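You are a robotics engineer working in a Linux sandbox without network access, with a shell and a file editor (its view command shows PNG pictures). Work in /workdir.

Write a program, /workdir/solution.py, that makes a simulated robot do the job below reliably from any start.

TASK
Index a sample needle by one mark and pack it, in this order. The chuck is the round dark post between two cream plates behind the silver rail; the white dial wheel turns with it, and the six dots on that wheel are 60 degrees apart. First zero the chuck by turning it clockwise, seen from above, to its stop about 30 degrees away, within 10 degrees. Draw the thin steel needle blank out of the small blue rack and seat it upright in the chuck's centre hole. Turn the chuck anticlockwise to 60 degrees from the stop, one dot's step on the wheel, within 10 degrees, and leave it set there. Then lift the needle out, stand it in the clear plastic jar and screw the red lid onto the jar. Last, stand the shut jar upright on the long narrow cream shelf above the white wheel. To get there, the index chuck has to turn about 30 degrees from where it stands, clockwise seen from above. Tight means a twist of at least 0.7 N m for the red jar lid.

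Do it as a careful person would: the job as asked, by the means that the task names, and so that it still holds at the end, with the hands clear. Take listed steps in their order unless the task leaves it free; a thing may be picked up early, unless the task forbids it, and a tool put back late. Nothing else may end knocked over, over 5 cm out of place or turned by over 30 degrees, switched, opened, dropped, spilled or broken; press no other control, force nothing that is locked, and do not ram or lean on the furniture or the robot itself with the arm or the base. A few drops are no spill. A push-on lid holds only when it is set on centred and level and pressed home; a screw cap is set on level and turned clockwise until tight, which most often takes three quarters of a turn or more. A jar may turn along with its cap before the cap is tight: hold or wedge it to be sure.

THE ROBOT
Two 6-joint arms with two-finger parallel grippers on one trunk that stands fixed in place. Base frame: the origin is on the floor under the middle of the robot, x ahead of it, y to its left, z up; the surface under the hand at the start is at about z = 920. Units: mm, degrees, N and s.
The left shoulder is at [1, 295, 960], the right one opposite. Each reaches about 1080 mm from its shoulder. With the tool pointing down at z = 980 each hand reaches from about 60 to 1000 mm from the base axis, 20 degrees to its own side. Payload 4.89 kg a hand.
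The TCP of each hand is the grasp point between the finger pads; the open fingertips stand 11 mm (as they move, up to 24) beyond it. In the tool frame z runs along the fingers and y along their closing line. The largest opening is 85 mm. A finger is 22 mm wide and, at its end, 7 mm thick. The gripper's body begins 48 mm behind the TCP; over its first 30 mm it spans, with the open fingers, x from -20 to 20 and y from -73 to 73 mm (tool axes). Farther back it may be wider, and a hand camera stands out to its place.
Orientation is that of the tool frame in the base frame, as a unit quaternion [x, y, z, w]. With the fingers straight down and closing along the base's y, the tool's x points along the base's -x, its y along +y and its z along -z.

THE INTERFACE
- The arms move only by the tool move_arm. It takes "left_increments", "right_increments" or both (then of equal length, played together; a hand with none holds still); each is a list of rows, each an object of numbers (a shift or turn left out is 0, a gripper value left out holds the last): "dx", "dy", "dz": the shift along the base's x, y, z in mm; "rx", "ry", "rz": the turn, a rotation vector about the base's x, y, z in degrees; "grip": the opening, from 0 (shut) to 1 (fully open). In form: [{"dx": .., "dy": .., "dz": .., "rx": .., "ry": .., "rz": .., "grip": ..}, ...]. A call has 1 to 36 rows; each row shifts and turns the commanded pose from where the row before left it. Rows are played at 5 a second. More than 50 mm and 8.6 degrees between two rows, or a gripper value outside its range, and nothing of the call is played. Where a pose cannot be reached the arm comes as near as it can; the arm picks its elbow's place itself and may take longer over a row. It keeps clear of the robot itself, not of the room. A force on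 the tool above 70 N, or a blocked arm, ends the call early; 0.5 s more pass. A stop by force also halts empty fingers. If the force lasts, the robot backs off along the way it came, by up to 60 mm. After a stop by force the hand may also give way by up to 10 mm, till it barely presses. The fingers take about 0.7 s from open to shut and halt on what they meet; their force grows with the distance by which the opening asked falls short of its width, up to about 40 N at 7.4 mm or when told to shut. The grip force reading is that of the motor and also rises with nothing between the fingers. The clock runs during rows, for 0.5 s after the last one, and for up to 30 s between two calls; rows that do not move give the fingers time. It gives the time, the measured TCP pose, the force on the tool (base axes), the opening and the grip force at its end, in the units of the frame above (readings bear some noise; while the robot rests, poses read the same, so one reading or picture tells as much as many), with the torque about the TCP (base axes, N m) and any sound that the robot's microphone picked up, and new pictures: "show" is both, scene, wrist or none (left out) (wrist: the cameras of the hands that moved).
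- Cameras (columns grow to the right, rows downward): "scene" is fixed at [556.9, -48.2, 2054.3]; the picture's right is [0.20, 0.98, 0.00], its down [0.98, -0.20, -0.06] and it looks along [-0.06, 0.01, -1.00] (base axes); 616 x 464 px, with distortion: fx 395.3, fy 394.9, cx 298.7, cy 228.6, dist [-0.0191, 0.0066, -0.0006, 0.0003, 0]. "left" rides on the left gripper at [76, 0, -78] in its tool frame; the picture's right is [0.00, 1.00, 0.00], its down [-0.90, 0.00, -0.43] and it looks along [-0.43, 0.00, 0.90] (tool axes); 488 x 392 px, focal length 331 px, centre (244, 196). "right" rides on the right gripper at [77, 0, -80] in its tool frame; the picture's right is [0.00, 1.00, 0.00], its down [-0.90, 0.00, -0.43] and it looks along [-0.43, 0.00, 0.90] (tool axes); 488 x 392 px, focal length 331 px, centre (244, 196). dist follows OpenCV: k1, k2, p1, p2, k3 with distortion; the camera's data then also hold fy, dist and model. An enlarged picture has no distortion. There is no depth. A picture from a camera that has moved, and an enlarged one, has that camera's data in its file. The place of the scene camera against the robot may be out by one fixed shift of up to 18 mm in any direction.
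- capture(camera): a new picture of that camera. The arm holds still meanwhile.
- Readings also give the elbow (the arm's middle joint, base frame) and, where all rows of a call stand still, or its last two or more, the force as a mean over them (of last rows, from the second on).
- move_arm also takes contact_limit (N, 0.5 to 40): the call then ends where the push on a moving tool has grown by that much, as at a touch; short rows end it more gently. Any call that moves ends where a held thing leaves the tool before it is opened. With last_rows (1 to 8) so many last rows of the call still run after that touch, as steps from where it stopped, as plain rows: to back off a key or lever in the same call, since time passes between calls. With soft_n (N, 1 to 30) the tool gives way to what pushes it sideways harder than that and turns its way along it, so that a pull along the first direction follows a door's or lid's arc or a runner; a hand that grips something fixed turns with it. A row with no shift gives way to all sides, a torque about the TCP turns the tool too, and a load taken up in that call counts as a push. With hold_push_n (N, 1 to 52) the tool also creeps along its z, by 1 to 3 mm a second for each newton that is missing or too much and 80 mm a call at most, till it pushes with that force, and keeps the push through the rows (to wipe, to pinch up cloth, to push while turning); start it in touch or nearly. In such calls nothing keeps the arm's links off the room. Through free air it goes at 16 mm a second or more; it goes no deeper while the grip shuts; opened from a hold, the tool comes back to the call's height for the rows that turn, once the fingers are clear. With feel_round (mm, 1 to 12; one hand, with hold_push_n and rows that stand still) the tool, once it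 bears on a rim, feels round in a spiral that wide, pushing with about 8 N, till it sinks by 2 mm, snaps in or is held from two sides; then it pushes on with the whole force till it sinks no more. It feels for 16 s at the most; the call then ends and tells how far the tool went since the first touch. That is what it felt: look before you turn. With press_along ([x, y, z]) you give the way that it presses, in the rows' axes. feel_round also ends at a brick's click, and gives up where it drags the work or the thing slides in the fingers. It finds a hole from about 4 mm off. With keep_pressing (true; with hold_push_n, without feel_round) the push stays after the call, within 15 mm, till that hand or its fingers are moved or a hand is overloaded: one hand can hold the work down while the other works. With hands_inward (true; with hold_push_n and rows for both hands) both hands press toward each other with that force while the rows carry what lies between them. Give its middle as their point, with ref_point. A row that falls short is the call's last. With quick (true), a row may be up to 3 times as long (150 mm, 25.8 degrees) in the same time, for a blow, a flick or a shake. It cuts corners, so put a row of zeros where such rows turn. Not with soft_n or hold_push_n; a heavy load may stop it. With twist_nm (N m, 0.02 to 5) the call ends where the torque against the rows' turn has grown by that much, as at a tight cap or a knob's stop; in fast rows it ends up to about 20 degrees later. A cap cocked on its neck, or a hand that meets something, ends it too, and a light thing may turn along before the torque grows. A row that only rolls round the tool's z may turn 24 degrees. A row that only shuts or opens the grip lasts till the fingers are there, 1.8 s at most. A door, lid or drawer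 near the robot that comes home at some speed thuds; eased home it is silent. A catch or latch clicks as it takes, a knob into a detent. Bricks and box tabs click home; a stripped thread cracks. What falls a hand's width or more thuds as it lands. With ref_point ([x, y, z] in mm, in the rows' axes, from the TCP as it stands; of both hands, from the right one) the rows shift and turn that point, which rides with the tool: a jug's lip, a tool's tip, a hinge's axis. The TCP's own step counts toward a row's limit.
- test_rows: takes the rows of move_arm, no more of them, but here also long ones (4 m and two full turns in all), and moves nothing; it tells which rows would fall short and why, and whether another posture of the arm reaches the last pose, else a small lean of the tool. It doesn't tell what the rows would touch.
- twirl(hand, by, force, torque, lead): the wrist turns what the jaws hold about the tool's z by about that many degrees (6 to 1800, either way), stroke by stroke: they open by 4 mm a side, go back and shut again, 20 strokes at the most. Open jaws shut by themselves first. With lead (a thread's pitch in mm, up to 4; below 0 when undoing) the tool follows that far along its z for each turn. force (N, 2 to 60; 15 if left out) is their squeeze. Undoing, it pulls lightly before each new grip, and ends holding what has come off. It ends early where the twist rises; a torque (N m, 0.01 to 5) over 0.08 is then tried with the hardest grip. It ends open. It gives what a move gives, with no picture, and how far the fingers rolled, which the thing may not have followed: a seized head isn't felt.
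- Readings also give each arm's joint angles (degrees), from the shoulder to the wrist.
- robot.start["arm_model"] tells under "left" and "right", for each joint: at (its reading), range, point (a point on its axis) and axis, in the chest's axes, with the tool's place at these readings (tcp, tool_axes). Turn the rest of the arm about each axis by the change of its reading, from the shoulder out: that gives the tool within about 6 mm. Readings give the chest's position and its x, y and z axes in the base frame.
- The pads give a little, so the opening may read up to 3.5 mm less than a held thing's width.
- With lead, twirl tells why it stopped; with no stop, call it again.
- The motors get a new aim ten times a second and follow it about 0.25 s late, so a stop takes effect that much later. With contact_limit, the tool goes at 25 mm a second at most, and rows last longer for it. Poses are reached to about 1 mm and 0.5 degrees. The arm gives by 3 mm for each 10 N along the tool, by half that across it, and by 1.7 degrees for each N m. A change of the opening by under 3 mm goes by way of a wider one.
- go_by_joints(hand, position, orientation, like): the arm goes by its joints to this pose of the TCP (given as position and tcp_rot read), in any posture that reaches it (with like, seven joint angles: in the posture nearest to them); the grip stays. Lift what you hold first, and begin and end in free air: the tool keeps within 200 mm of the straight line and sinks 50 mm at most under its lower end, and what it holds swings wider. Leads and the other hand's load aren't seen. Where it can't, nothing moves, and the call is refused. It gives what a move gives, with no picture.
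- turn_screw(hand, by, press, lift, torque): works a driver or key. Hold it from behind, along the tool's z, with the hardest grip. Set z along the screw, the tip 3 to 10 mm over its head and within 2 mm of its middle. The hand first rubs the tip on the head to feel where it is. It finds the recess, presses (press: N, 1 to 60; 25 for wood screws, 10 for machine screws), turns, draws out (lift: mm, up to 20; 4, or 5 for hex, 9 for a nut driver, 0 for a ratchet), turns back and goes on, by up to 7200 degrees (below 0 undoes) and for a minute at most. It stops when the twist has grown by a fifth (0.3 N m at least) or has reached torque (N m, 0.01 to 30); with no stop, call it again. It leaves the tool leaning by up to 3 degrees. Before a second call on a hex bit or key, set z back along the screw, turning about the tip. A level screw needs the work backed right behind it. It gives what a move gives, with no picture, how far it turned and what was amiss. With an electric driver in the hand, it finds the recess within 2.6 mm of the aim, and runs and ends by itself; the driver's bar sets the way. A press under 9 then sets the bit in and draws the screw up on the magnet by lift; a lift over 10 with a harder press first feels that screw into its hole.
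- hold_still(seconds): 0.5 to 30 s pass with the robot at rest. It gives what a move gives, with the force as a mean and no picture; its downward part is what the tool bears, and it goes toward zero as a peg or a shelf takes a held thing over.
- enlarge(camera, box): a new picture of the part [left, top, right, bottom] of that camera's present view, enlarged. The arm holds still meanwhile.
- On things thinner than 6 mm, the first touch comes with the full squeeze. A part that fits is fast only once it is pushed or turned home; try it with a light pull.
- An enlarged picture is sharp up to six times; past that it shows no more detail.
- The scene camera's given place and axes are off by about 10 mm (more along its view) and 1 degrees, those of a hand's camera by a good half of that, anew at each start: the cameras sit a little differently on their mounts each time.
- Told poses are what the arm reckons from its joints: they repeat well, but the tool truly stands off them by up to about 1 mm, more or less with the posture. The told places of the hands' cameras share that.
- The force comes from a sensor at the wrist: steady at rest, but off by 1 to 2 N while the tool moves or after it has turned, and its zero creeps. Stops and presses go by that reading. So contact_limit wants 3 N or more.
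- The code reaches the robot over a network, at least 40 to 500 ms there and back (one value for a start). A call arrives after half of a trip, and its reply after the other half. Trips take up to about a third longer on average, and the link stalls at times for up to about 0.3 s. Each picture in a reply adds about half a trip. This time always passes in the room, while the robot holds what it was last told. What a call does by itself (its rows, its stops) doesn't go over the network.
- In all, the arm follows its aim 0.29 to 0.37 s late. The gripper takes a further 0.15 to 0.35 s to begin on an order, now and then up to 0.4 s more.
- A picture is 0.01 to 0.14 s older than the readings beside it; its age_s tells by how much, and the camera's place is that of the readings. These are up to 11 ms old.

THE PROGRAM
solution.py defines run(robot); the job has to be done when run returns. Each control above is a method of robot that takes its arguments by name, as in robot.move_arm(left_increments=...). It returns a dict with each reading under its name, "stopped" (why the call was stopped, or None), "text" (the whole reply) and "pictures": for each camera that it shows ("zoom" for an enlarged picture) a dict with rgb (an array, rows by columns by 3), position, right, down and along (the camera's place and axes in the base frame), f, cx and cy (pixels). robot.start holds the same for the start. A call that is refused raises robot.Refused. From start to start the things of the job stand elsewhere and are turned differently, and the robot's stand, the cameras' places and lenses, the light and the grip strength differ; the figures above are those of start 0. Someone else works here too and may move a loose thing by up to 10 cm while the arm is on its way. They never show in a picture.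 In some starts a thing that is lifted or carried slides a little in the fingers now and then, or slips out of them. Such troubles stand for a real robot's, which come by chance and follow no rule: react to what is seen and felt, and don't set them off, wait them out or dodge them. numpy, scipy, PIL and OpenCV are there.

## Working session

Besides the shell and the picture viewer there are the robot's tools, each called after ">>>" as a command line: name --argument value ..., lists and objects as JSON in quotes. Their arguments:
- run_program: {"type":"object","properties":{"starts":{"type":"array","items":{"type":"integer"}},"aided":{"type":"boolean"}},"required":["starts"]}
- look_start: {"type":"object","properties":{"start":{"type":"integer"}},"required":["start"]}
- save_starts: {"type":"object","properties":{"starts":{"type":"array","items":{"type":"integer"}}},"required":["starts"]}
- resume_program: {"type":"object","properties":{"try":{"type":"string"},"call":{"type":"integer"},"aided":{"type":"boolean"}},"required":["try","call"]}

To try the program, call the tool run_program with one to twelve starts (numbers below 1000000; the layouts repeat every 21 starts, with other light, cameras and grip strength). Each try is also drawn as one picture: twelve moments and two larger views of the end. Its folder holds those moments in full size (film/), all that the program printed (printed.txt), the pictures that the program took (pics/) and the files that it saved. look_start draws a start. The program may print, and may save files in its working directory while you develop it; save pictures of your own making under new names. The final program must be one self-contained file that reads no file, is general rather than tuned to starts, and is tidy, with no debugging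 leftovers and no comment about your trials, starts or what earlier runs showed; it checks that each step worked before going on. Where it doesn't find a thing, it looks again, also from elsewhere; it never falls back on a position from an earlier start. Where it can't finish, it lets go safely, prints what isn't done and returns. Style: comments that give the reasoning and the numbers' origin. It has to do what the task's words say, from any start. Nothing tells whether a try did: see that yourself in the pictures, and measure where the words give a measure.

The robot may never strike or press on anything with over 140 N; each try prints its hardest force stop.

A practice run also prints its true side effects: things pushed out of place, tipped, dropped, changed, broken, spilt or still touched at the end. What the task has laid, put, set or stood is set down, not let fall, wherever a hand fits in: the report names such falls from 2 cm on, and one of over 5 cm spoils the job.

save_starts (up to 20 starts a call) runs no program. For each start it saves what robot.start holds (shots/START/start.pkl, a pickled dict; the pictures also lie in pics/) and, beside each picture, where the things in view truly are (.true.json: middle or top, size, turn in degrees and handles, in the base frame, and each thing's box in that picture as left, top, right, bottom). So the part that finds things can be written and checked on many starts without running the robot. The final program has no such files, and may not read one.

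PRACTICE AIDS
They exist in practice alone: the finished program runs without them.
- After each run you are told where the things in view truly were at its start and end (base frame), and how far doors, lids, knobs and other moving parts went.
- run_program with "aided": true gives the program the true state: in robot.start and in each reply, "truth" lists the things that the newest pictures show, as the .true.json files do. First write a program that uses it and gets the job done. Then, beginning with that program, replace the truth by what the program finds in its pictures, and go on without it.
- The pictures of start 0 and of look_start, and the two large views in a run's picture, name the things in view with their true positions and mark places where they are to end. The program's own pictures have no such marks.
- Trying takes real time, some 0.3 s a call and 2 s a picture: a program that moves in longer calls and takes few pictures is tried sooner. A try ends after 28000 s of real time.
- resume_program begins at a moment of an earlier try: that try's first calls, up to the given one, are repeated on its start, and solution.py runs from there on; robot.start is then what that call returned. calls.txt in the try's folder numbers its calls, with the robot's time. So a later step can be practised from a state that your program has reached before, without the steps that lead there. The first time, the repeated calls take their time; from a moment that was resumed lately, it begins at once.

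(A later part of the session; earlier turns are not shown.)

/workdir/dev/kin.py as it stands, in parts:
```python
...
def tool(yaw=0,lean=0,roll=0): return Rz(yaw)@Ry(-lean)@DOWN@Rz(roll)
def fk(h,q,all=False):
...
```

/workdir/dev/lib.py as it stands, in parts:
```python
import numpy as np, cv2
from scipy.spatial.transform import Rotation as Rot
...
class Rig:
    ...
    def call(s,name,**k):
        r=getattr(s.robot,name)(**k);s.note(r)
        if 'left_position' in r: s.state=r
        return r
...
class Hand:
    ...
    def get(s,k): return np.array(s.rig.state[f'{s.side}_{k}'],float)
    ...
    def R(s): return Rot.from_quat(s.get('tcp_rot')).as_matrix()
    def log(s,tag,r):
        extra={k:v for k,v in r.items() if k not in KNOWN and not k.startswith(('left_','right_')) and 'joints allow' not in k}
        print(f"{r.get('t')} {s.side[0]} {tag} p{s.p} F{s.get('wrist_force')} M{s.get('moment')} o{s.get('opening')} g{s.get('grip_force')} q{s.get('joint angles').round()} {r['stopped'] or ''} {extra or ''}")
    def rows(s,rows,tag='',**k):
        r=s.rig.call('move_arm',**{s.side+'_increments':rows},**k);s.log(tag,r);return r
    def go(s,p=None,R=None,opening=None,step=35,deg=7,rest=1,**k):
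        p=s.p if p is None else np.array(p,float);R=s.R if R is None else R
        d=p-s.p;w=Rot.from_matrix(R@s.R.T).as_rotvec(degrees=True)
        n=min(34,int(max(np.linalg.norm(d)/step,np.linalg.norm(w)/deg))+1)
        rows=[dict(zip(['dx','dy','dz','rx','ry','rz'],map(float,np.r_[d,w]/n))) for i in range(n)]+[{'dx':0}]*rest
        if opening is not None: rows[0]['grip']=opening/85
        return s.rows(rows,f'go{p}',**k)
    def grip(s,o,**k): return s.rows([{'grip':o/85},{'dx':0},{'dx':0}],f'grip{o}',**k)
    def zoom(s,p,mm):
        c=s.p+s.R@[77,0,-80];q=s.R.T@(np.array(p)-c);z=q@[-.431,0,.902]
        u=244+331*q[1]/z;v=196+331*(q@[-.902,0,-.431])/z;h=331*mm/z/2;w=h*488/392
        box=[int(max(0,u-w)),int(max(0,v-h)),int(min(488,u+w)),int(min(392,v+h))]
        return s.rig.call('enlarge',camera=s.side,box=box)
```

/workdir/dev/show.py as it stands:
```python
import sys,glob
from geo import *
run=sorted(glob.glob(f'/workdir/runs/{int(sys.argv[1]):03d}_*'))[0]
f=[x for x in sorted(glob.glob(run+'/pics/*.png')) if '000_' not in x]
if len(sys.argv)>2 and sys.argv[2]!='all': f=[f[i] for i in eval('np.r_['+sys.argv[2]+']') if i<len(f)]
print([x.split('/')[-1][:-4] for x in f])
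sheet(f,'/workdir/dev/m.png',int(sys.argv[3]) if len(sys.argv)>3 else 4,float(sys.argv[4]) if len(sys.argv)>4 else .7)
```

```bash
cd /workdir/runs/006_start12; head -34 printed.txt | sed 's/{.stopped.*//' | cut -c1-200 | sed -n '1,3p;6,10p;17,34p'; cd /workdir/dev; python3 show.py 6 3:15,17:24 5 0.75
```

```text
2.2 l flip p[ 320.7   54.9 1322.3] F[ 1.5 -4.7 -2. ] M[-0.05  0.24 -0.39] o85.1 g0.0 q[  3. -16.   0.  92.  42.  27.  19.]  
refused 0.7 it found no way there; nothing moved
5.7 l flip p[ 401.5  572.6 1198.9] F[ 1.5 -7.7 -1.3] M[ 0.12 -0.05  0.9 ] o85.1 g0.1 q[-45. -40.   0. 125. -10. -90.   0.]  
12.6 r go[ 674.77 -115.29 1069.28] p[ 674.4 -115.8 1069.5] F[-0.3  2.   0.5] M[-0.27  0.1  -0.1 ] o68.4 g0.1 q[ 26.  27.   0.  74. 103. 122.  85.]  
15.4 r go[ 681.4  -126.76 1048.08] p[ 681.6 -126.7 1047.3] F[ 0.2 -0.1  0.2] M[ 0.03  0.04 -0.01] o68.0 g0.0 q[ 25.  27.   0.  76. 107. 122.  84.]  
18.0 r grip0 p[ 681.4 -126.8 1047.2] F[-2.9 -1.7  0.8] M[-0.07  0.16 -0.07] o58.0 g36.2 q[ 25.  27.   0.  76. 106. 122.  84.]  
22.2 r turn p[ 685.1 -125.4 1047.3] F[-2.5  0.4 -0.8] M[ 0.   -0.28 -0.1 ] o58.0 g35.7 q[ 24.  37.   0.  56.  79. 119. 118.] stopped in row 18 (right hand): the torque grew by the amount asked; the co
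   needle [366.0, 111.0, 986.0] 3 [926.0, 1046.0] chuck 1.5
36.5 r go[ 367.6  108.6 1034. ] p[ 367.7  108.5 1034.1] F[ 0.3 -1.7 -0.1] M[ 0.29 -0.07  0.05] o24.3 g0.1 q[ 46.  15.   0.  89. 105.  87.  46.]  
38.5 r grip0 p[ 367.7  108.5 1034.1] F[ 0.1 -1.7 -0.3] M[ 0.29 -0.12  0.04] o3.2 g30.5 q[ 46.  15.   0.  89. 105.  87.  46.]  
42.1 r go[ 369.37  106.   1084.1 ] p[ 369.8  106.4 1083.9] F[ 0.3  0.2 -0.8] M[-0.01  0.05 -0.01] o3.2 g30.8 q[45. 14.  0. 83. 98. 87. 45.]  
   needle [368.0, 109.0, 1035.0] 4 [975.0, 1095.0] chuck 0.2
44.3 r go[ 369.8  106.4 1200. ] p[ 369.4  106.5 1199.9] F[ 0.   0.1 -0.9] M[-0.01  0.01 -0.02] o3.2 g30.2 q[47. 15.  0. 65. 80. 90. 47.]  
46.7 r go[ 560.    46.5 1110. ] p[ 559.8   45.3 1109.9] F[-0.5  0.  -0.1] M[ 0.01 -0.05 -0.01] o3.2 g30.4 q[32. 24.  0. 65. 90. 90. 31.]  
   needle [560.0, 46.0, 1062.0] 0 [1002.0, 1122.0] chuck 0.2
49.1 r go[ 625.  -73. 1198.] p[ 624.9  -72.9 1198.4] F[-0.2  0.4 -1. ] M[-0.06 -0.02 -0.01] o3.2 g30.5 q[20. 23.  0. 54. 77. 90. 20.]  
50.7 r go[ 685. -133. 1151.] p[ 685.4 -132.5 1150.3] F[-0.2  0.5 -0.3] M[-0.06 -0.01  0.01] o3.2 g29.9 q[13. 26.  0. 57. 83. 90. 13.]  
51.9 r go[ 685. -133. 1150.] p[ 684.4 -132.8 1150.5] F[ 0.1  0.  -0.1] M[0.   0.01 0.  ] o3.2 g30.5 q[13. 26.  0. 57. 83. 90. 13.]  
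   needle [685.0, -132.0, 1102.0] 0 [1042.0, 1162.0] chuck 0.2
53.8 r go[ 685. -133. 1104.] p[ 684.7 -132.8 1147.1] F[-0.5  0.1  0.2] M[-0.03 -0.07  0.01] o3.2 g30.0 q[13. 26.  0. 58. 83. 90. 13.] stopped in row 4 (right hand): the force on the tool changed by as
   needle [685.0, -132.0, 1099.0] 0 [1039.0, 1159.0] chuck 0.2
55.7 r grip24 p[ 684.6 -132.8 1147.1] F[-0.4  0.   0.2] M[ 0.   -0.06  0.01] o23.9 g0.1 q[13. 26.  0. 58. 83. 90. 13.]  
58.1 r go[ 684.6 -132.8 1207.1] p[ 684.4 -132.8 1207.8] F[-0.1  0.  -0.5] M[ 0.02 -0.02  0.  ] o23.9 g0.0 q[13. 28.  0. 46. 73. 90. 13.]  
   needle [686.0, -135.0, 1059.0] 3 [999.0, 1119.0] chuck 0.2
61.9 r go[ 685. -153. 1178.] p[ 685.7 -153.3 1177.4] F[-0.3  0.7 -0.6] M[-0.21  0.05 -0.07] o23.9 g0.1 q[12. 25.  0. 54. 79. 90. 92.]  
63.8 r go[ 685.  -73. 1178.] p[ 685.1  -72.9 1177.8] F[-0.2  0.7 -0.6] M[-0.23  0.1  -0.05] o23.9 g0.0 q[ 21.  37.   0.  35.  67.  99. 116.]  
['025_right', '026_zoom', '027_right', '029_zoom', '031_right', '032_zoom', '036_right', '037_zoom', '038_right', '041_right', '042_zoom', '045_zoom', '064_right', '065_zoom', '067_right', '068_zoom', '069_right', '071_zoom']
```

View /workdir/dev/m.png

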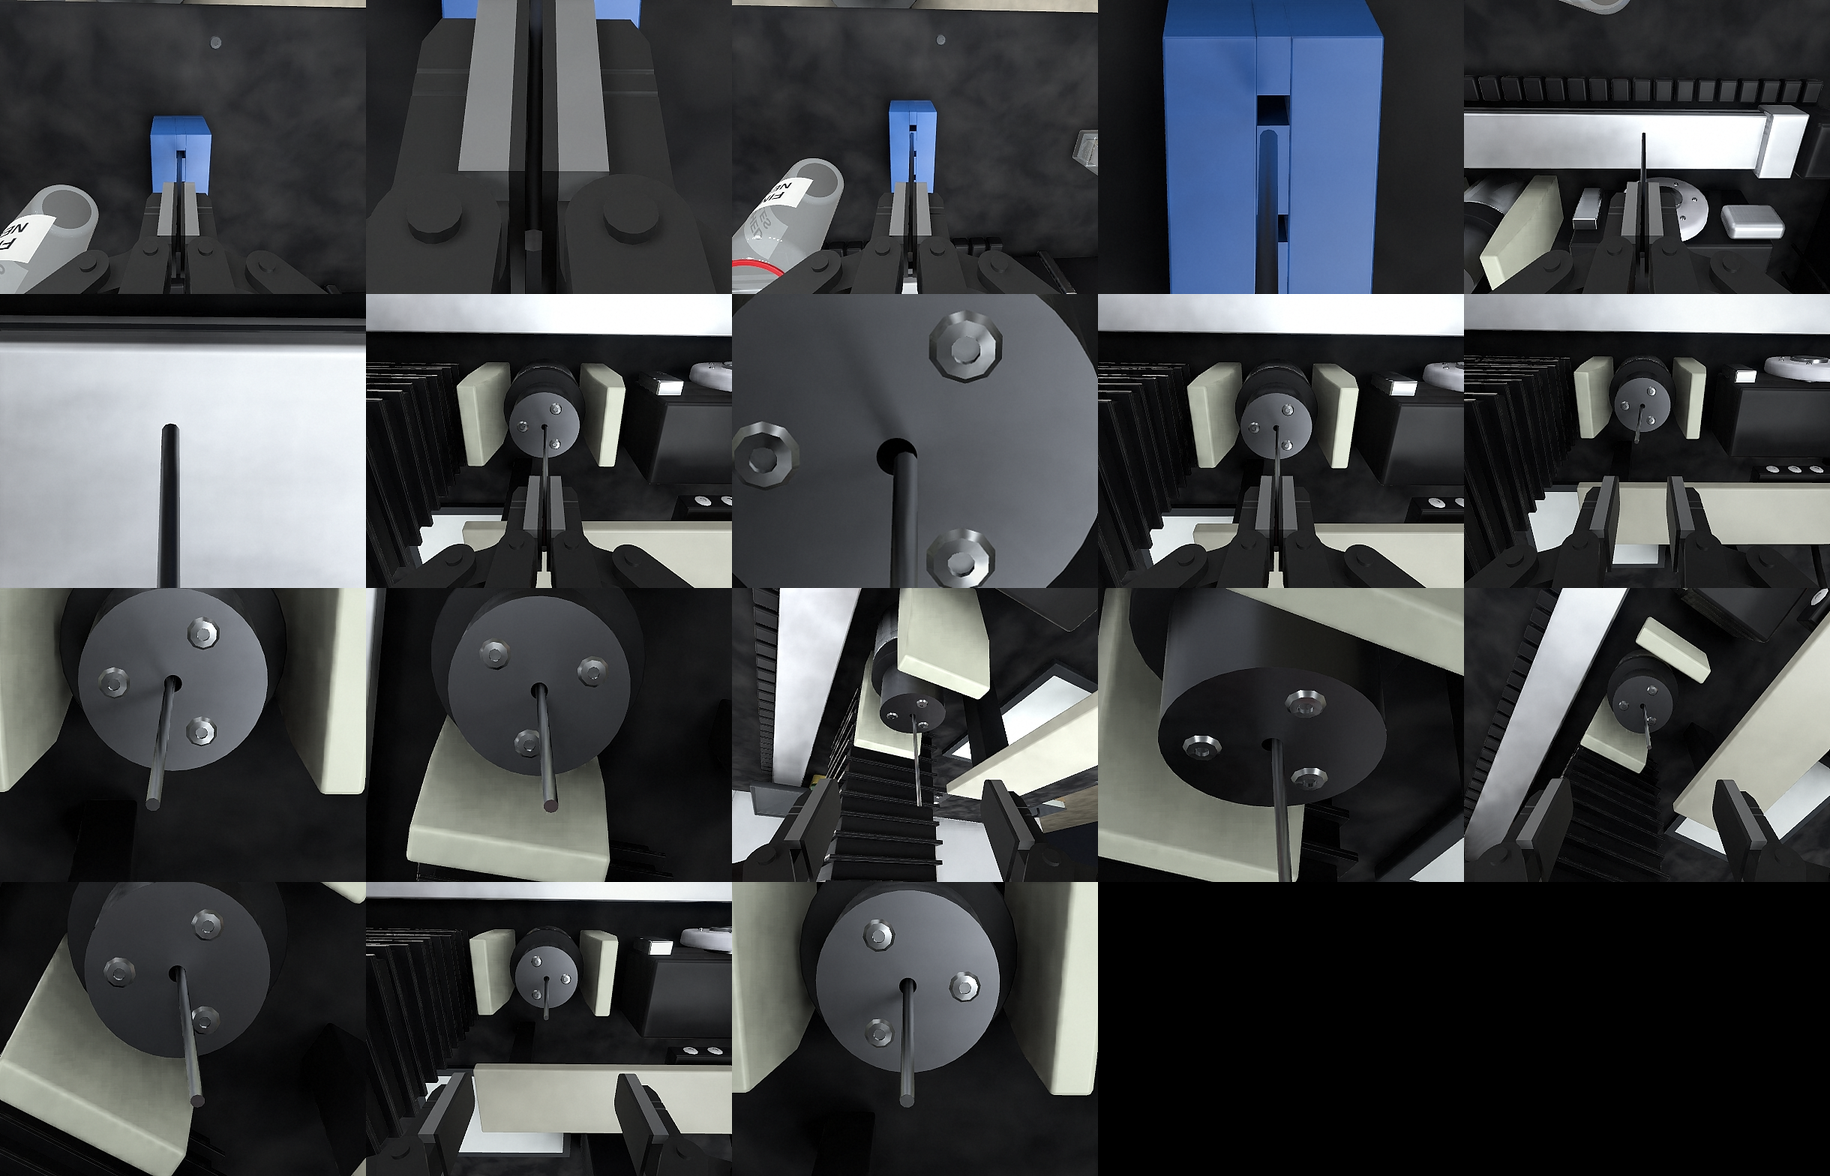

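```bash
cd /workdir/dev; sed -i 's/^import numpy as np, cv2/import numpy as np, cv2, time\nT0=time.time()/; s/print(f"{r.get(.t.)} /print(f"[{time.time()-T0:.0f}] {r.get(\x27t\x27)} /; s/and .joints allow. not in k/and "joints allow" not in k and "stopped" not in k/' lib.py; grep -n "T0" lib.py | cut -c1-120; cat > /workdir/solution.py <<'E'
import sys,time; sys.path.insert(0,'/workdir/dev')
from lib import *
import kin
def run(robot):
    print(time.ctime())
    sys.stdout=open('log.txt','w',buffering=1)
    rig=Rig(robot);L=Hand(rig,'left');R=Hand(rig,'right');T=rig.truth
    C=np.array(T['index chuck']['centre']);C[2]=1039
    def nd(): print('   ',[(T[n]['centre'],T[n]['tilt'],T[n]['yaw'],T[n]['foot_top_z']) for n in ('needle blank','needle jar','red jar lid')])
    def joints(qq):
        P,Tm=kin.fk('left',qq)
        try: r=rig.call('go_by_joints',hand='left',position=list(P),orientation=list(Rot.from_matrix(Tm).as_quat()),like=list(qq));L.log('flip',r)
        except robot.Refused as e: print('refused',qq,e)
    joints([-45,-30,0,100,20,10,0.]);joints([-45,-40,0,125,-10,-90,0.])
    N=np.array(T['needle blank']['centre']);top=N+[2,-3,60];ax=(top-N)/60
    R.go(top+[0,0,110],tool(0,0),opening=24,show='wrist');R.zoom(top-[0,0,30],75)
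    Rn=tool(0,0)
    R.go(top+[0,0,13],Rn,step=20);R.grip(0)
    R.go(R.p+[0,0,175]);J=np.array(T['needle jar']['centre']);J[2]=1068
    R.go(J+[0,0,133+20],show='wrist');R.zoom(J,90);nd()
    R.go(J+[0,0,30],show='wrist')
    R.go(J+[0,0,-8],step=2,contact_limit=4,show='wrist');nd()
    R.go(R.p+[0,0,2]);R.grip(8,show='wrist');nd()
    R.go(J+[0,0,90],show='wrist');R.zoom(J,90);nd()
    D=np.array(T['red jar lid']['centre']);D[2]=935
    R.go(D+[30,0,200],opening=75,show='wrist')
    R.go(D+[0,0,50],show='wrist');R.go(D+[0,0,10],step=5,contact_limit=8);R.grip(0,show='wrist');R.go(D+[0,0,220])
    R.go(J+[50,0,100],tool(60,0),show='wrist');nd()
    Rl=tool(-30,83,180);G=np.r_[J[:2],1005]-Rl[:,2]*6
    L.go(G-Rl[:,2]*110+[0,0,130],Rl);L.go(G-Rl[:,2]*80,show='wrist');L.go(G,step=10);L.grip(0,show='both');nd()
    R.go(J+[0,0,40],tool(120,0));rig.call('capture',camera='left')
    R.go(J+[0,0,10],step=2,contact_limit=5,show='wrist');nd();rig.call('capture',camera='left')
    for i in range(3):
        r=rig.call('twirl',hand='right',by=540,force=40,torque=0.95,lead=3);R.log('twirl',r);rig.call('capture',camera='left');nd()
        if r['stopped']: break
    R.grip(70);R.go(J+[0,0,110],tool(20,0));L.grip(85);L.go(G-Rl[:,2]*90);L.go(L.p+[0,0,130]);L.go([400,570,1200],tool(45,83,180));nd()
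    Rr=tool(20,45);G=np.r_[J[:2],1030]
    R.go(G-Rr[:,2]*110,Rr,opening=85,show='wrist');R.go(G,step=15);R.grip(0,show='both');nd()
    R.go(R.p+[0,0,190]);S=np.array(T['narrow feed shelf']['top'])
    R.go(S+[0,0,110+30],tool(0,45),show='both');R.go(S+[0,0,105],step=3,contact_limit=5);R.grip(85);R.go(R.p-R.R[:,2]*110,show='both');nd()
E
```

```text
2:T0=time.time()
28:        print(f"[{time.time()-T0:.0f}] {r.get('t')} {s.side[0]} {tag} p{s.p} F{s.get('wrist_force')} M{s.get('moment'
```

>>> run_program --starts '[1,4]' --aided true

```text
start 1: the program ran to its end; ended at 91 s after 45 calls; force stops 1, the hardest at 82 N; side effects: needle jar tipped; picture: runs/007_start1/film.png
truly, at the start (base frame, mm): index chuck middle [685.0, -133.0, 1006.0], turned to 30.0 degrees (shut 0.0, open 240.0); needle blank middle [366.0, 202.0, 986.0], turned -90.0 degrees; index chuck bore top [685.0, -133.0, 1000.0], turned -60.0 degrees; needle jar middle [486.0, -3.0, 994.0], turned -132.0 degrees; narrow feed shelf top [800.0, 10.0, 1078.0], turned -90.0 degrees; blue needle rack middle [400.0, 204.0, 942.0], turned 0.0 degrees; red jar lid middle [380.0, -150.0, 927.0], turned -90.0 degrees; banded card pack middle [402.0, 345.0, 957.0], turned -90.0 degrees; card holder middle [400.0, 345.0, 950.0], turned -90.0 degrees; needle pallet middle [711.0, -322.0, 1196.0], turned -90.0 degrees; needle pallet middle [710.0, -321.0, 1176.0], turned -91.0 degrees; needle pallet middle [711.0, -323.0, 1155.0], turned -90.0 degrees; needle pallet middle [710.0, -322.0, 1135.0], turned -90.0 degrees; needle pallet middle [711.0, -321.0, 1114.0], turned -91.0 degrees; white index wheel middle [654.0, 68.0, 975.0], turned to 30.0 degrees (shut 0.0, open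 240.0); needle pallet middle [710.0, -323.0, 1094.0], turned -90.0 degrees
truly, at the end (base frame, mm): index chuck middle [685.0, -133.0, 1006.0], turned to 30.0 degrees (shut 0.0, open 240.0); needle blank middle [458.0, -148.0, 931.0], turned -73.0 degrees; needle jar middle [467.0, -149.0, 954.0], turned -76.0 degrees; narrow feed shelf top [800.0, 10.0, 1078.0], turned -90.0 degrees; white index wheel middle [654.0, 68.0, 975.0], turned to 30.0 degrees (shut 0.0, open 240.0); banded card pack middle [402.0, 345.0, 957.0], turned -90.0 degrees; needle pallet middle [711.0, -322.0, 1196.0], turned -90.0 degrees; needle pallet middle [710.0, -321.0, 1176.0], turned -91.0 degrees; needle pallet middle [711.0, -323.0, 1155.0], turned -90.0 degrees; needle pallet middle [710.0, -322.0, 1135.0], turned -90.0 degrees; needle pallet middle [711.0, -321.0, 1114.0], turned -91.0 degrees; needle pallet middle [710.0, -323.0, 1094.0], turned -90.0 degrees; needle pallet middle [711.0, -322.0, 1073.0], turned -90.0 degrees; needle pallet middle [710.0, -321.0, 1053.0], turned -91.0 degrees; needle pallet middle [711.0, -323.0, 1033.0], turned -90.0 degrees; needle pallet middle [710.0, -322.0, 1012.0], turned -90.0 degrees
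truly, parts that move: index chuck turns from 0 (shut) to 240 (open) degrees: 30 at the start, 30 to 30 on the way, 30 at the end; white index wheel turns from 0 (shut) to 240 (open) degrees: 30 at the start, 30 to 30 on the way, 30 at the end
Tue Dec 22 22:04:50 2026

start 4: the program ran to its end; ended at 111 s after 45 calls; force stops 0; side effects: none; picture: runs/007_start4/film.png
truly, at the start (base frame, mm): index chuck middle [685.0, -133.0, 1006.0], turned to 30.0 degrees (shut 0.0, open 240.0); needle blank middle [366.0, 183.0, 986.0], turned -90.0 degrees; index chuck bore top [685.0, -133.0, 1000.0], turned -60.0 degrees; needle jar middle [430.0, -11.0, 994.0], turned -74.0 degrees; narrow feed shelf top [800.0, 10.0, 1078.0], turned -90.0 degrees; blue needle rack middle [400.0, 185.0, 942.0], turned 0.0 degrees; red jar lid middle [380.0, -150.0, 927.0], turned -90.0 degrees; banded card pack middle [402.0, 345.0, 957.0], turned -90.0 degrees; needle pallet middle [711.0, -322.0, 1196.0], turned -90.0 degrees; card holder middle [400.0, 345.0, 950.0], turned -90.0 degrees; white index wheel middle [654.0, 68.0, 975.0], turned to 30.0 degrees (shut 0.0, open 240.0); needle pallet middle [710.0, -321.0, 1176.0], turned -90.0 degrees; needle pallet middle [711.0, -323.0, 1155.0], turned -89.0 degrees; needle pallet middle [710.0, -322.0, 1135.0], turned -90.0 degrees; needle pallet middle [711.0, -321.0, 1114.0], turned -91.0 degrees
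truly, at the end (base frame, mm): index chuck middle [685.0, -133.0, 1006.0], turned to 30.0 degrees (shut 0.0, open 240.0); needle blank middle [810.0, 6.0, 1141.0], turned -112.0 degrees; index chuck bore top [685.0, -133.0, 1000.0], turned -60.0 degrees; needle jar middle [802.0, 11.0, 1152.0], turned -93.0 degrees; narrow feed shelf top [800.0, 10.0, 1078.0], turned -90.0 degrees; red jar lid middle [802.0, 11.0, 1225.0], turned 133.0 degrees; white index wheel middle [654.0, 68.0, 975.0], turned to 30.0 degrees (shut 0.0, open 240.0); banded card pack middle [402.0, 345.0, 957.0], turned -90.0 degrees; needle pallet middle [711.0, -322.0, 1196.0], turned -90.0 degrees; needle pallet middle [710.0, -321.0, 1176.0], turned -90.0 degrees; card holder middle [400.0, 345.0, 950.0], turned -90.0 degrees; needle pallet middle [711.0, -323.0, 1155.0], turned -89.0 degrees; needle pallet middle [710.0, -322.0, 1135.0], turned -90.0 degrees; needle pallet middle [711.0, -321.0, 1114.0], turned -91.0 degrees; needle pallet middle [710.0, -323.0, 1094.0], turned -90.0 degrees; needle pallet middle [711.0, -322.0, 1073.0], turned -90.0 degrees
truly, parts that move: index chuck turns from 0 (shut) to 240 (open) degrees: 30 at the start, 30 to 30 on the way, 30 at the end; white index wheel turns from 0 (shut) to 240 (open) degrees: 30 at the start, 30 to 30 on the way, 30 at the end
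Tue Dec 22 22:04:48 2026
```

```bash
cd /workdir/runs; cat 007*/log.txt | sed 's/the commanded pose.*//; s/q\[[^]]*\]//' | cut -c1-330
```

```text
[3] 2.4 l flip p[ 456.6  289.7 1358.3] F[3.7 3.  0. ] M[ 0.01  0.06 -0.65] o85.2 g0.1   
[6] 5.2 l flip p[ 401.6  572.2 1198.6] F[4.8 3.3 1.3] M[-0.06  0.17  0.16] o85.2 g0.0   
[10] 8.2 r go[ 368.  199. 1156.] p[ 367.5  199.6 1155.7] F[-0.2  0.6 -0.4] M[-0.07 -0.04 -0.01] o24.3 g0.0   
[13] 10.2 r go[ 368.  199. 1059.] p[ 367.8  199.1 1059.5] F[-0.1  0.4  0.1] M[-0.05 -0.04  0.  ] o24.3 g0.1   
[16] 11.9 r grip0 p[ 368.2  198.3 1059.6] F[-0.1  1.3  0.2] M[-0.08  0.04 -0.02] o3.3 g37.1   
[21] 13.9 r go[ 368.2  198.3 1234.6] p[ 367.8  198.4 1234.8] F[-0.3  0.3 -0.5] M[-0.05 -0.04  0.  ] o3.3 g37.8   
[25] 16.2 r go[ 486.   -3. 1221.] p[ 486.6   -2.9 1220.8] F[-0.4  0.4 -0.4] M[-0.08 -0.06  0.  ] o3.3 g37.2   
    [([485.0, -3.0, 1147.0], 2, -90.0, [1087.0, 1207.0]), ([486.0, -3.0, 994.0], 0, -132.0, [920.0, 1068.0]), ([380.0, -150.0, 927.0], 0, -90.0, [920.0, 935.0])]
[29] 18.0 r go[ 486.   -3. 1098.] p[ 485.7   -3.1 1098.2] F[-0.1  1.  -0.3] M[-0.14 -0.02 -0.01] o3.3 g37.3   
[36] 22.9 r go[ 486.   -3. 1060.] p[ 486.1   -2.8 1059.4] F[-0.1 -0.5 -0.2] M[ 0.08 -0.03  0.01] o3.3 g38.0   
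    [([484.0, -3.0, 986.0], 2, -90.0, [926.0, 1046.0]), ([486.0, -3.0, 994.0], 0, -132.0, [920.0, 1068.0]), ([380.0, -150.0, 927.0], 0, -90.0, [920.0, 935.0])]
[38] 24.0 r go[ 486.1   -2.8 1061.4] p[ 486.3   -2.9 1061.6] F[ 0.  -0.1 -0.2] M[ 0.   -0.01  0.01] o3.3 g37.6   
[40] 25.2 r grip8 p[ 486.2   -2.9 1061.6] F[-0.4 -0.3 -0.3] M[ 0.03 -0.07  0.01] o7.5 g0.1   
    [([495.0, -4.0, 983.0], 13, -89.0, [924.0, 1042.0]), ([486.0, -3.0, 994.0], 0, -132.0, [920.0, 1068.0]), ([380.0, -150.0, 927.0], 0, -90.0, [920.0, 935.0])]
[43] 26.7 r go[ 486.   -3. 1158.] p[ 485.4   -3.1 1157.9] F[ 0.2 -0.2 -0.9] M[ 0.03  0.02 -0.01] o7.5 g0.1   
    [([496.0, -5.0, 1079.0], 13, -89.0, [1020.0, 1138.0]), ([486.0, -3.0, 1090.0], 0, -132.0, [1016.0, 1164.0]), ([380.0, -150.0, 927.0], 0, -90.0, [920.0, 935.0])]
[46] 28.7 r go[ 410. -150. 1135.] p[ 409.5 -149.8 1135.2] F[-0.4  0.3 -0.8] M[-0.06 -0.05 -0.02] o8.7 g0.0   
[49] 30.2 r go[ 380. -150.  985.] p[ 397.7 -148.8 1069.1] F[ 0.9 -0.4  3.9] M[-0.12 -0.13  0.  ] o6.9 g0.1  stopped in row 5 (right hand): the force on the tool passed its limit at 82 N (the readings are from after the stop); 
[51] 31.4 r go[ 380. -150.  945.] p[ 397.5 -148.9 1068.9] F[ 0.1 -0.3  6.3] M[0.1  0.09 0.  ] o6.9 g0.1  stopped in row 3 (right hand): the force on the tool changed by as much as was asked; 
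[55] 32.8 r grip0 p[ 397.  -148.1 1068.9] F[ 0.2 -0.5  0.4] M[0.08 0.02 0.  ] o0.0 g18.4   {'stops so far': '1, the hardest at 82 N'}
[58] 34.5 r go[ 380. -150. 1155.] p[ 379.5 -150.3 1154.8] F[ 0.2 -0.1  0.3] M[ 0.02  0.03 -0.01] o0.0 g34.3   {'stops so far': '1, the hardest at 82 N'}
[64] 37.2 r go[ 536.   -3. 1168.] p[ 536.2   -2.5 1167.7] F[ 2.8  2.5 -2. ] M[-0.38  0.37  0.05] o0.0 g34.9   {'stops so far': '1, the hardest at 82 N'}
    [([458.0, -148.0, 931.0], 85, -73.0, [923.0, 938.0]), ([467.0, -149.0, 954.0], 86, -76.0, [912.0, 995.0]), ([367.0, -154.0, 927.0], 0, -90.0, [920.0, 935.0])]
[69] 41.1 l go[ 386.29   54.57 1149.14] p[ 386.5   54.5 1149.1] F[3.6 4.1 0.4] M[ 0.05  0.14 -0.71] o85.2 g0.0   {'stops so far': '1, the hardest at 82 N'}
[73] 42.7 l go[ 412.08   39.68 1015.48] p[ 412.2   40.2 1015.2] F[3.8 3.6 0.3] M[ 0.06  0.11 -0.66] o85.2 g0.1   {'stops so far': '1, the hardest at 82 N'}
[76] 45.4 l go[ 480.84   -0.02 1005.73] p[ 480.7   -0.7 1005.2] F[4.1 4.6 0.6] M[ 0.05  0.16 -0.81] o85.2 g0.0   {'stops so far': '1, the hardest at 82 N'}
[80] 47.7 l grip0 p[ 480.6   -0.7 1005.3] F[3.6 4.7 0.4] M[ 0.04  0.14 -0.79] o0.0 g34.0   {'stops so far': '1, the hardest at 82 N'}
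    [([458.0, -148.0, 931.0], 85, -73.0, [923.0, 938.0]), ([467.0, -149.0, 954.0], 86, -76.0, [912.0, 995.0]), ([367.0, -154.0, 927.0], 0, -90.0, [920.0, 935.0])]
[84] 50.4 r go[ 486.   -3. 1108.] p[ 485.8   -3.3 1107.9] F[ 4.4  4.9 -2.5] M[-0.69  0.62  0.1 ] o0.0 g34.5   {'stops so far': '1, the hardest at 82 N'}
[91] 54.4 r go[ 486.   -3. 1078.] p[ 485.8   -3.5 1078.1] F[-0.4  0.2 -0.1] M[-0.05 -0.04  0.  ] o0.0 g34.5   {'stops so far': '1, the hardest at 82 N'}
    [([458.0, -148.0, 931.0], 85, -73.0, [923.0, 938.0]), ([467.0, -149.0, 954.0], 86, -76.0, [912.0, 995.0]), ([367.0, -154.0, 927.0], 0, -90.0, [920.0, 935.0])]
[96] 56.6 r twirl p[ 485.8   -3.5 1078.1] F[-0.2  0.6 -0.2] M[-0.11 -0.03 -0.01] o0.0 g34.3  the jaws are shut, and hold nothing {'stops so far': '1, the hardest at 82 N', 'fingers rolled': 0.0, 'strokes': 0}
    [([458.0, -148.0, 931.0], 85, -73.0, [923.0, 938.0]), ([467.0, -149.0, 954.0], 86, -76.0, [912.0, 995.0]), ([367.0, -154.0, 927.0], 0, -90.0, [920.0, 935.0])]
[99] 59.0 r grip70 p[ 485.8   -3.5 1078.1] F[-0.3  0.4 -0.3] M[-0.07 -0.04 -0.01] o69.9 g0.0   {'stops so far': '1, the hardest at 82 N'}
[104] 62.9 r go[ 486.   -3. 1178.] p[ 486.2   -3.4 1178.3] F[-3.8 -3.6  2. ] M[ 0.52 -0.52 -0.09] o69.9 g0.1   {'stops so far': '1, the hardest at 82 N'}
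[107] 65.1 l grip85 p[ 480.7   -0.6 1005.3] F[3.8 4.1 0.9] M[ 0.09  0.19 -0.73] o85.2 g0.0   {'stops so far': '1, the hardest at 82 N'}
[109] 66.6 l go[ 403.48   44.64 1016.7 ] p[ 403.9   44.6 1017.1] F[4.4 3.5 0.5] M[ 0.05  0.15 -0.7 ] o85.2 g0.1   {'stops so far': '1, the hardest at 82 N'}
[110] 68.2 l go[ 403.9   44.6 1147.1] p[ 403.    45.1 1147. ] F[4.3 4.2 0.5] M[ 0.06  0.14 -0.77] o85.2 g0.0   {'stops so far': '1, the hardest at 82 N'}
[115] 72.3 l go[ 400.  570. 1200.] p[ 400.1  569.5 1199.9] F[5.7 3.7 1.4] M[-0.1   0.23  0.18] o85.2 g0.0   {'stops so far': '1, the hardest at 82 N'}
    [([458.0, -148.0, 931.0], 85, -73.0, [923.0, 938.0]), ([467.0, -149.0, 954.0], 86, -76.0, [912.0, 995.0]), ([367.0, -154.0, 927.0], 0, -90.0, [920.0, 935.0])]
[119] 74.5 r go[ 412.91  -29.6  1107.78] p[ 412.2  -29.4 1108. ] F[-5.1 -3.8  2. ] M[ 0.34 -0.32  0.06] o85.2 g0.2   {'stops so far': '1, the hardest at 82 N'}
[122] 77.0 r go[ 486.   -3. 1030.] p[ 486.5   -3.4 1029.4] F[-6.3 -3.7  1.6] M[ 0.31 -0.5   0.  ] o85.2 g0.1   {'stops so far': '1, the hardest at 82 N'}
[126] 79.1 r grip0 p[ 486.3   -3.  1029.3] F[-5.8 -4.3  2.1] M[ 0.37 -0.4   0.07] o0.0 g30.6   {'stops so far': '1, the hardest at 82 N'}
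    [([458.0, -148.0, 931.0], 85, -73.0, [923.0, 938.0]), ([467.0, -149.0, 954.0], 86, -76.0, [912.0, 995.0]), ([367.0, -154.0, 927.0], 0, -90.0, [920.0, 935.0])]
[129] 81.2 r go[ 486.3   -3.  1219.3] p[ 486.3   -3.2 1219.5] F[-5.4 -3.7  1.4] M[ 0.31 -0.4   0.01] o0.0 g30.7   {'stops so far': '1, the hardest at 82 N'}
[135] 83.9 r go[ 800.   10. 1218.] p[ 799.9   10.  1217.2] F[-6.8 -5.5  2.2] M[ 0.56 -0.47  0.41] o0.0 g30.7   {'stops so far': '1, the hardest at 82 N'}
[140] 87.2 r go[ 800.   10. 1183.] p[ 800.4   10.2 1182.9] F[0.2 0.  0.3] M[0.   0.06 0.01] o0.0 g30.7   {'stops so far': '1, the hardest at 82 N'}
[144] 89.4 r grip85 p[ 800.4   10.2 1183. ] F[ 0.1 -0.5  0.2] M[0.05 0.03 0.06] o85.2 g0.0   {'stops so far': '1, the hardest at 82 N'}
[149] 91.1 r go[ 722.44    9.91 1260.6 ] p[ 722.1   10.3 1261. ] F[ 0.  -0.5  0.4] M[0.04 0.05 0.05] o85.2 g0.0   {'stops so far': '1, the hardest at 82 N'}
    [([458.0, -148.0, 931.0], 85, -73.0, [923.0, 938.0]), ([467.0, -149.0, 954.0], 86, -76.0, [912.0, 995.0]), ([367.0, -154.0, 927.0], 0, -90.0, [920.0, 935.0])]
[4] 2.4 l flip p[ 456.3  289.  1358.3] F[1.5 0.1 6.8] M[ 0.84  0.61 -0.1 ] o85.1 g0.1   
[7] 5.2 l flip p[ 401.6  572.6 1199.2] F[-0.1  1.4  7. ] M[-0.63  0.73 -0.07] o85.1 g0.1   
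[11] 8.3 r go[ 368.  180. 1156.] p[ 367.2  180.4 1156.5] F[-0.2 -0.2 -0.6] M[ 0.03 -0.04  0.  ] o24.4 g0.0   
[14] 10.2 r go[ 368.  180. 1059.] p[ 368.2  179.8 1059.3] F[-0.1 -0.3  0.8] M[ 0.05 -0.02  0.01] o24.4 g0.1   
[17] 11.8 r grip0 p[ 368.2  179.9 1059.4] F[0.2 0.4 0.5] M[0.1  0.05 0.01] o3.3 g27.2   
[20] 13.9 r go[ 368.2  179.9 1234.4] p[ 368.3  179.9 1234.5] F[ 0.  -0.4 -0.1] M[ 0.07 -0.02  0.  ] o3.3 g27.5   
[24] 15.9 r go[ 430.  -11. 1221.] p[ 430.3  -10.9 1221.4] F[ 0.3 -0.2  0.5] M[ 0.02  0.04 -0.01] o3.3 g27.3   
    [([428.0, -10.0, 1148.0], 2, -90.0, [1088.0, 1208.0]), ([430.0, -11.0, 994.0], 0, -74.0, [920.0, 1068.0]), ([380.0, -150.0, 927.0], 0, -90.0, [920.0, 935.0])]
[28] 17.7 r go[ 430.  -11. 1098.] p[ 430.2  -10.8 1097.7] F[0.1 0.2 0.8] M[-0.03  0.01  0.01] o3.3 g27.8   
[35] 22.4 r go[ 430.  -11. 1060.] p[ 430.5  -11.  1059.2] F[-0.4 -0.2 -0.6] M[ 0.03 -0.07  0.  ] o3.3 g27.8   
    [([428.0, -11.0, 986.0], 2, -90.0, [926.0, 1046.0]), ([430.0, -11.0, 994.0], 0, -74.0, [920.0, 1068.0]), ([380.0, -150.0, 927.0], 0, -90.0, [920.0, 935.0])]
[36] 23.4 r go[ 430.5  -11.  1061.2] p[ 430.5  -10.8 1061.4] F[-0.2 -0.4 -0.7] M[ 0.06 -0.04 -0.02] o3.3 g28.3   
[39] 24.7 r grip8 p[ 430.4  -10.8 1061.4] F[-0.1 -0.2 -0.7] M[ 0.03 -0.02 -0.01] o7.7 g0.1   
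    [([439.0, -11.0, 983.0], 13, -90.0, [924.0, 1042.0]), ([430.0, -11.0, 994.0], 0, -74.0, [920.0, 1068.0]), ([380.0, -150.0, 927.0], 0, -90.0, [920.0, 935.0])]
[41] 26.2 r go[ 430.  -11. 1158.] p[ 429.8  -11.  1158.2] F[-0.3 -0.3 -0.8] M[ 0.04 -0.06 -0.02] o7.9 g0.0   
    [([439.0, -13.0, 983.0], 13, -90.0, [924.0, 1042.0]), ([430.0, -11.0, 994.0], 0, -74.0, [920.0, 1068.0]), ([380.0, -150.0, 927.0], 0, -90.0, [920.0, 935.0])]
[43] 28.1 r go[ 410. -150. 1135.] p[ 409.3 -150.8 1135.2] F[-0.1 -0.2 -0.7] M[0.03 0.   0.  ] o75.2 g0.0   
[45] 30.0 r go[ 380. -150.  985.] p[ 379.9 -149.3  984.9] F[ 0.   0.4 -0.4] M[-0.05  0.    0.  ] o75.2 g0.0   
[48] 32.5 r go[ 380. -150.  945.] p[ 380.3 -149.7  945. ] F[ 0.3 -0.5  0.3] M[0.06 0.05 0.  ] o75.2 g0.0   
[51] 34.9 r grip0 p[ 380.3 -149.7  945. ] F[-0.3 -0.5  0.3] M[ 0.06 -0.04  0.  ] o50.8 g33.3   
[54] 37.2 r go[ 380. -150. 1155.] p[ 379.5 -149.8 1155.5] F[-0.3  0.  -1.2] M[-0.01 -0.03 -0.01] o50.8 g32.5   
[59] 39.8 r go[ 480.  -11. 1168.] p[ 481.1  -11.1 1167.9] F[-1.2 -2.2  0. ] M[ 0.3  -0.15  0.05] o50.8 g32.9   
    [([439.0, -13.0, 983.0], 13, -90.0, [924.0, 1042.0]), ([430.0, -11.0, 994.0], 0, -74.0, [920.0, 1068.0]), ([481.0, -11.0, 1150.0], 0, -30.0, [1143.0, 1158.0])]
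[65] 43.9 l go[ 330.29   46.57 1149.14] p[ 330.    45.6 1149.1] F[-0.7  0.9  9.1] M[0.71 1.11 0.05] o85.1 g0.0   
[70] 45.5 l go[ 356.08   31.68 1015.48] p[ 355.8   32.  1015.6] F[-0.6  0.4  9.2] M[0.72 1.12 0.11] o85.1 g0.0   
[74] 48.2 l go[ 424.84   -8.02 1005.73] p[ 425.5   -7.2 1005.9] F[-0.9  0.6  8.8] M[0.7  1.06 0.1 ] o85.1 g0.1   
[80] 50.6 l grip0 p[ 425.4   -7.3 1005.9] F[-0.8  0.3  9.1] M[0.71 1.07 0.13] o57.6 g32.3   
    [([440.0, -13.0, 983.0], 13, -91.0, [924.0, 1042.0]), ([431.0, -10.0, 994.0], 0, -74.0, [920.0, 1068.0]), ([481.0, -12.0, 1150.0], 0, -30.0, [1143.0, 1158.0])]
[85] 53.4 r go[ 430.  -11. 1108.] p[ 429.5  -11.1 1107.9] F[-0.9 -2.3  1. ] M[ 0.32 -0.07  0.06] o50.8 g32.5   
[91] 56.0 r go[ 430.  -11. 1078.] p[ 429.7  -11.1 1093.1] F[-0.1 -0.2  1.1] M[ 0.01 -0.03  0.  ] o50.8 g32.8  stopped in row 10 (right hand): the force on the tool changed by as much as was asked; 
    [([440.0, -13.0, 983.0], 13, -92.0, [924.0, 1042.0]), ([431.0, -10.0, 994.0], 0, -74.0, [920.0, 1068.0]), ([429.0, -11.0, 1076.0], 0, 30.0, [1068.0, 1083.0])]
[140] 79.7 r twirl p[ 432.4  -12.4 1098.6] F[ 0.4  0.8 -0.5] M[-0.12  0.01 -0.04] o0.0 g26.0  the grip shut on nothing {'fingers rolled': 240.0, 'strokes': 2}
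    [([439.0, -13.0, 983.0], 12, -92.0, [924.0, 1042.0]), ([430.0, -10.0, 994.0], 1, -74.0, [920.0, 1069.0]), ([429.0, -9.0, 1067.0], 1, 152.0, [1059.0, 1075.0])]
[146] 81.8 r grip70 p[ 432.2  -12.4 1098.9] F[ 0.5  1.  -0.8] M[-0.16  0.05 -0.04] o70.0 g0.0   
[152] 83.9 r go[ 430.  -11. 1178.] p[ 430.1  -11.5 1177.9] F[ 0.2  1.7 -1.6] M[-0.26 -0.01 -0.08] o70.4 g0.2   
[155] 85.5 l grip85 p[ 424.5   -7.3 1006. ] F[-0.4  0.5  9. ] M[0.72 1.1  0.07] o85.1 g0.0   
[157] 87.0 l go[ 347.48   36.64 1016.7 ] p[ 348.    36.5 1016.5] F[0.2 0.6 8.9] M[0.71 1.1  0.02] o85.1 g0.2   
[159] 88.6 l go[ 348.    36.5 1146.5] p[ 347.5   36.8 1146.7] F[-0.6  0.1  8.8] M[0.7  1.06 0.12] o85.1 g0.1   
[164] 92.7 l go[ 400.  570. 1200.] p[ 400.9  570.1 1199.9] F[-0.3  1.3  7.1] M[-0.65  0.74 -0.08] o85.1 g0.1   
    [([440.0, -13.0, 983.0], 13, -92.0, [924.0, 1042.0]), ([431.0, -11.0, 994.0], 0, -74.0, [920.0, 1068.0]), ([431.0, -11.0, 1067.0], 0, 152.0, [1060.0, 1075.0])]
[169] 94.9 r go[ 356.91  -37.6  1107.78] p[ 356.8  -37.  1107.8] F[ 2.4  0.9 -1.7] M[-0.06  0.04 -0.07] o85.1 g0.0   
[172] 97.4 r go[ 430.  -11. 1030.] p[ 429.3  -11.3 1029.8] F[ 2.3  1.5 -1.9] M[-0.11  0.01 -0.13] o85.1 g0.0   
[177] 99.2 r grip0 p[ 429.2  -11.3 1030.2] F[ 2.3  1.8 -2. ] M[-0.15  0.   -0.17] o59.6 g32.5   
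    [([440.0, -13.0, 983.0], 13, -92.0, [924.0, 1042.0]), ([431.0, -11.0, 994.0], 0, -74.0, [920.0, 1068.0]), ([431.0, -11.0, 1067.0], 0, 152.0, [1060.0, 1075.0])]
[181] 101.3 r go[ 429.2  -11.3 1220.2] p[ 429.2  -11.6 1221. ] F[ 2.4  1.5 -3.4] M[-0.09 -0.08 -0.15] o59.6 g32.7   
[190] 104.4 r go[ 800.   10. 1218.] p[ 800.1   10.4 1217. ] F[ 2.5  1.7 -3.6] M[-0.22 -0.1  -0.25] o59.6 g33.0   
[196] 107.7 r go[ 800.   10. 1183.] p[ 800.6   10.  1188.3] F[0.6 0.5 0.8] M[-0.04  0.05 -0.03] o59.6 g32.5  stopped in row 13 (right hand): the force on the tool changed by as much as was asked; 
[199] 109.5 r grip85 p[ 800.6    9.9 1188.3] F[0.6 0.4 0.4] M[-0.03  0.08 -0.03] o85.1 g0.0   
[203] 111.2 r go[ 722.78    9.21 1266.04] p[ 722.7    9.7 1265.5] F[ 0.5  0.8 -0.3] M[-0.06  0.02 -0.08] o85.1 g0.0   
    [([810.0, 6.0, 1141.0], 13, -112.0, [1082.0, 1200.0]), ([802.0, 11.0, 1152.0], 0, -93.0, [1078.0, 1226.0]), ([802.0, 11.0, 1225.0], 0, 133.0, [1218.0, 1233.0])]
```

```bash
cd /workdir/dev; sed -i "s|run=sorted(glob.glob(f'/workdir/runs/{int(sys.argv\[1\]):03d}_\*'))\[0\]|a=sys.argv[1].split('_');run=sorted(glob.glob(f'/workdir/runs/{int(a[0]):03d}_start'+(a[1] if len(a)>1 else '*')))[0]|" show.py; python3 show.py 7_4 1,2,3,7,10,11,12,13,16,19,20,21,23 5 0.7; cat ../runs/007_start4/calls.txt | sed -n '24,32p' | tr '\n' ';'
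```

```text
['005_zoom', '010_right', '011_zoom', '018_right', '021_right', '024_right', '027_right', '030_left', '034_left', '040_left', '049_right', '051_right', '053_right']
24 48.2 s move_arm;25 50.6 s move_arm;26 53.4 s move_arm;27 53.4 s capture;28 56.0 s move_arm;29 56.1 s capture;30 79.7 s twirl;31 79.8 s capture;32 81.8 s move_arm;
```

View /workdir/dev/m.png

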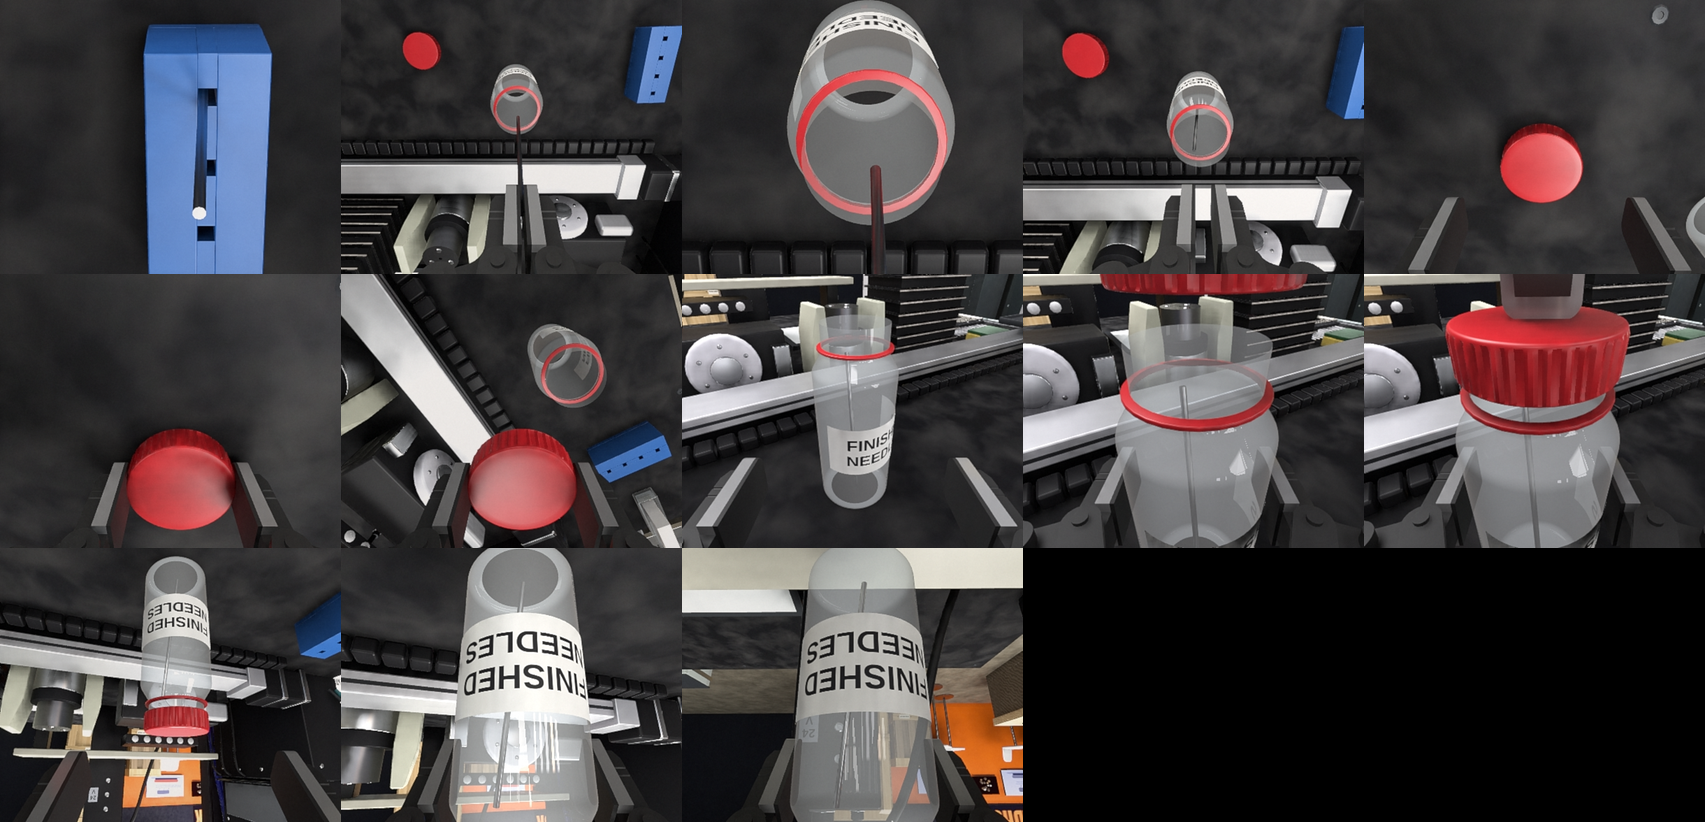

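```bash
cd /workdir/dev; cat > /workdir/solution.py <<'E'
import sys,time; sys.path.insert(0,'/workdir/dev')
from lib import *
def run(robot):
    sys.stdout=open('log.txt','w',buffering=1)
    rig=Rig(robot);L=Hand(rig,'left');R=Hand(rig,'right');T=rig.truth
    def nd(): print('   ',[(T[n]['centre'],T[n]['tilt'],T[n]['yaw'],T[n]['foot_top_z'][0]) for n in ('needle jar','red jar lid')],'L',L.get('wrist_force'),L.get('moment'))
    nd()
    R.rows([{'dx':0}]*4,'feel',hold_push_n=10,feel_round=3);nd()
    for i in range(7):
        r=R.rows([{'rz':-10}]*4+[{'dx':0}]*2,'turn',hold_push_n=8,twist_nm=1.0);nd()
        if r['stopped']:break
    for k in range(3):
        R.grip(62);R.rows([{'rz':20}]*9+[{'dx':0}]*2,'back');R.grip(0);nd()
        for i in range(4):
            r=R.rows([{'rz':-5}]*9+[{'dx':0}]*2,'turn',hold_push_n=8,twist_nm=1.0);nd()
            if r['stopped']:break
        if r['stopped']:break
    for i in range(4):
        r=R.rows([{'rz':-1.5}]*2+[{'dx':0}]*2,'more');nd()
    rig.call('capture',camera='left')
E
cat > lg.sh <<'E'
#!/bin/bash
cat $(ls -d /workdir/runs/$1*/ | head -1)log.txt | sed 's/the commanded pose.*//; s/q\[[^]]*\]//; s/  */ /g' | cut -c1-${2:-300}
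E
chmod +x lg.sh
```

```text
(no output)
```

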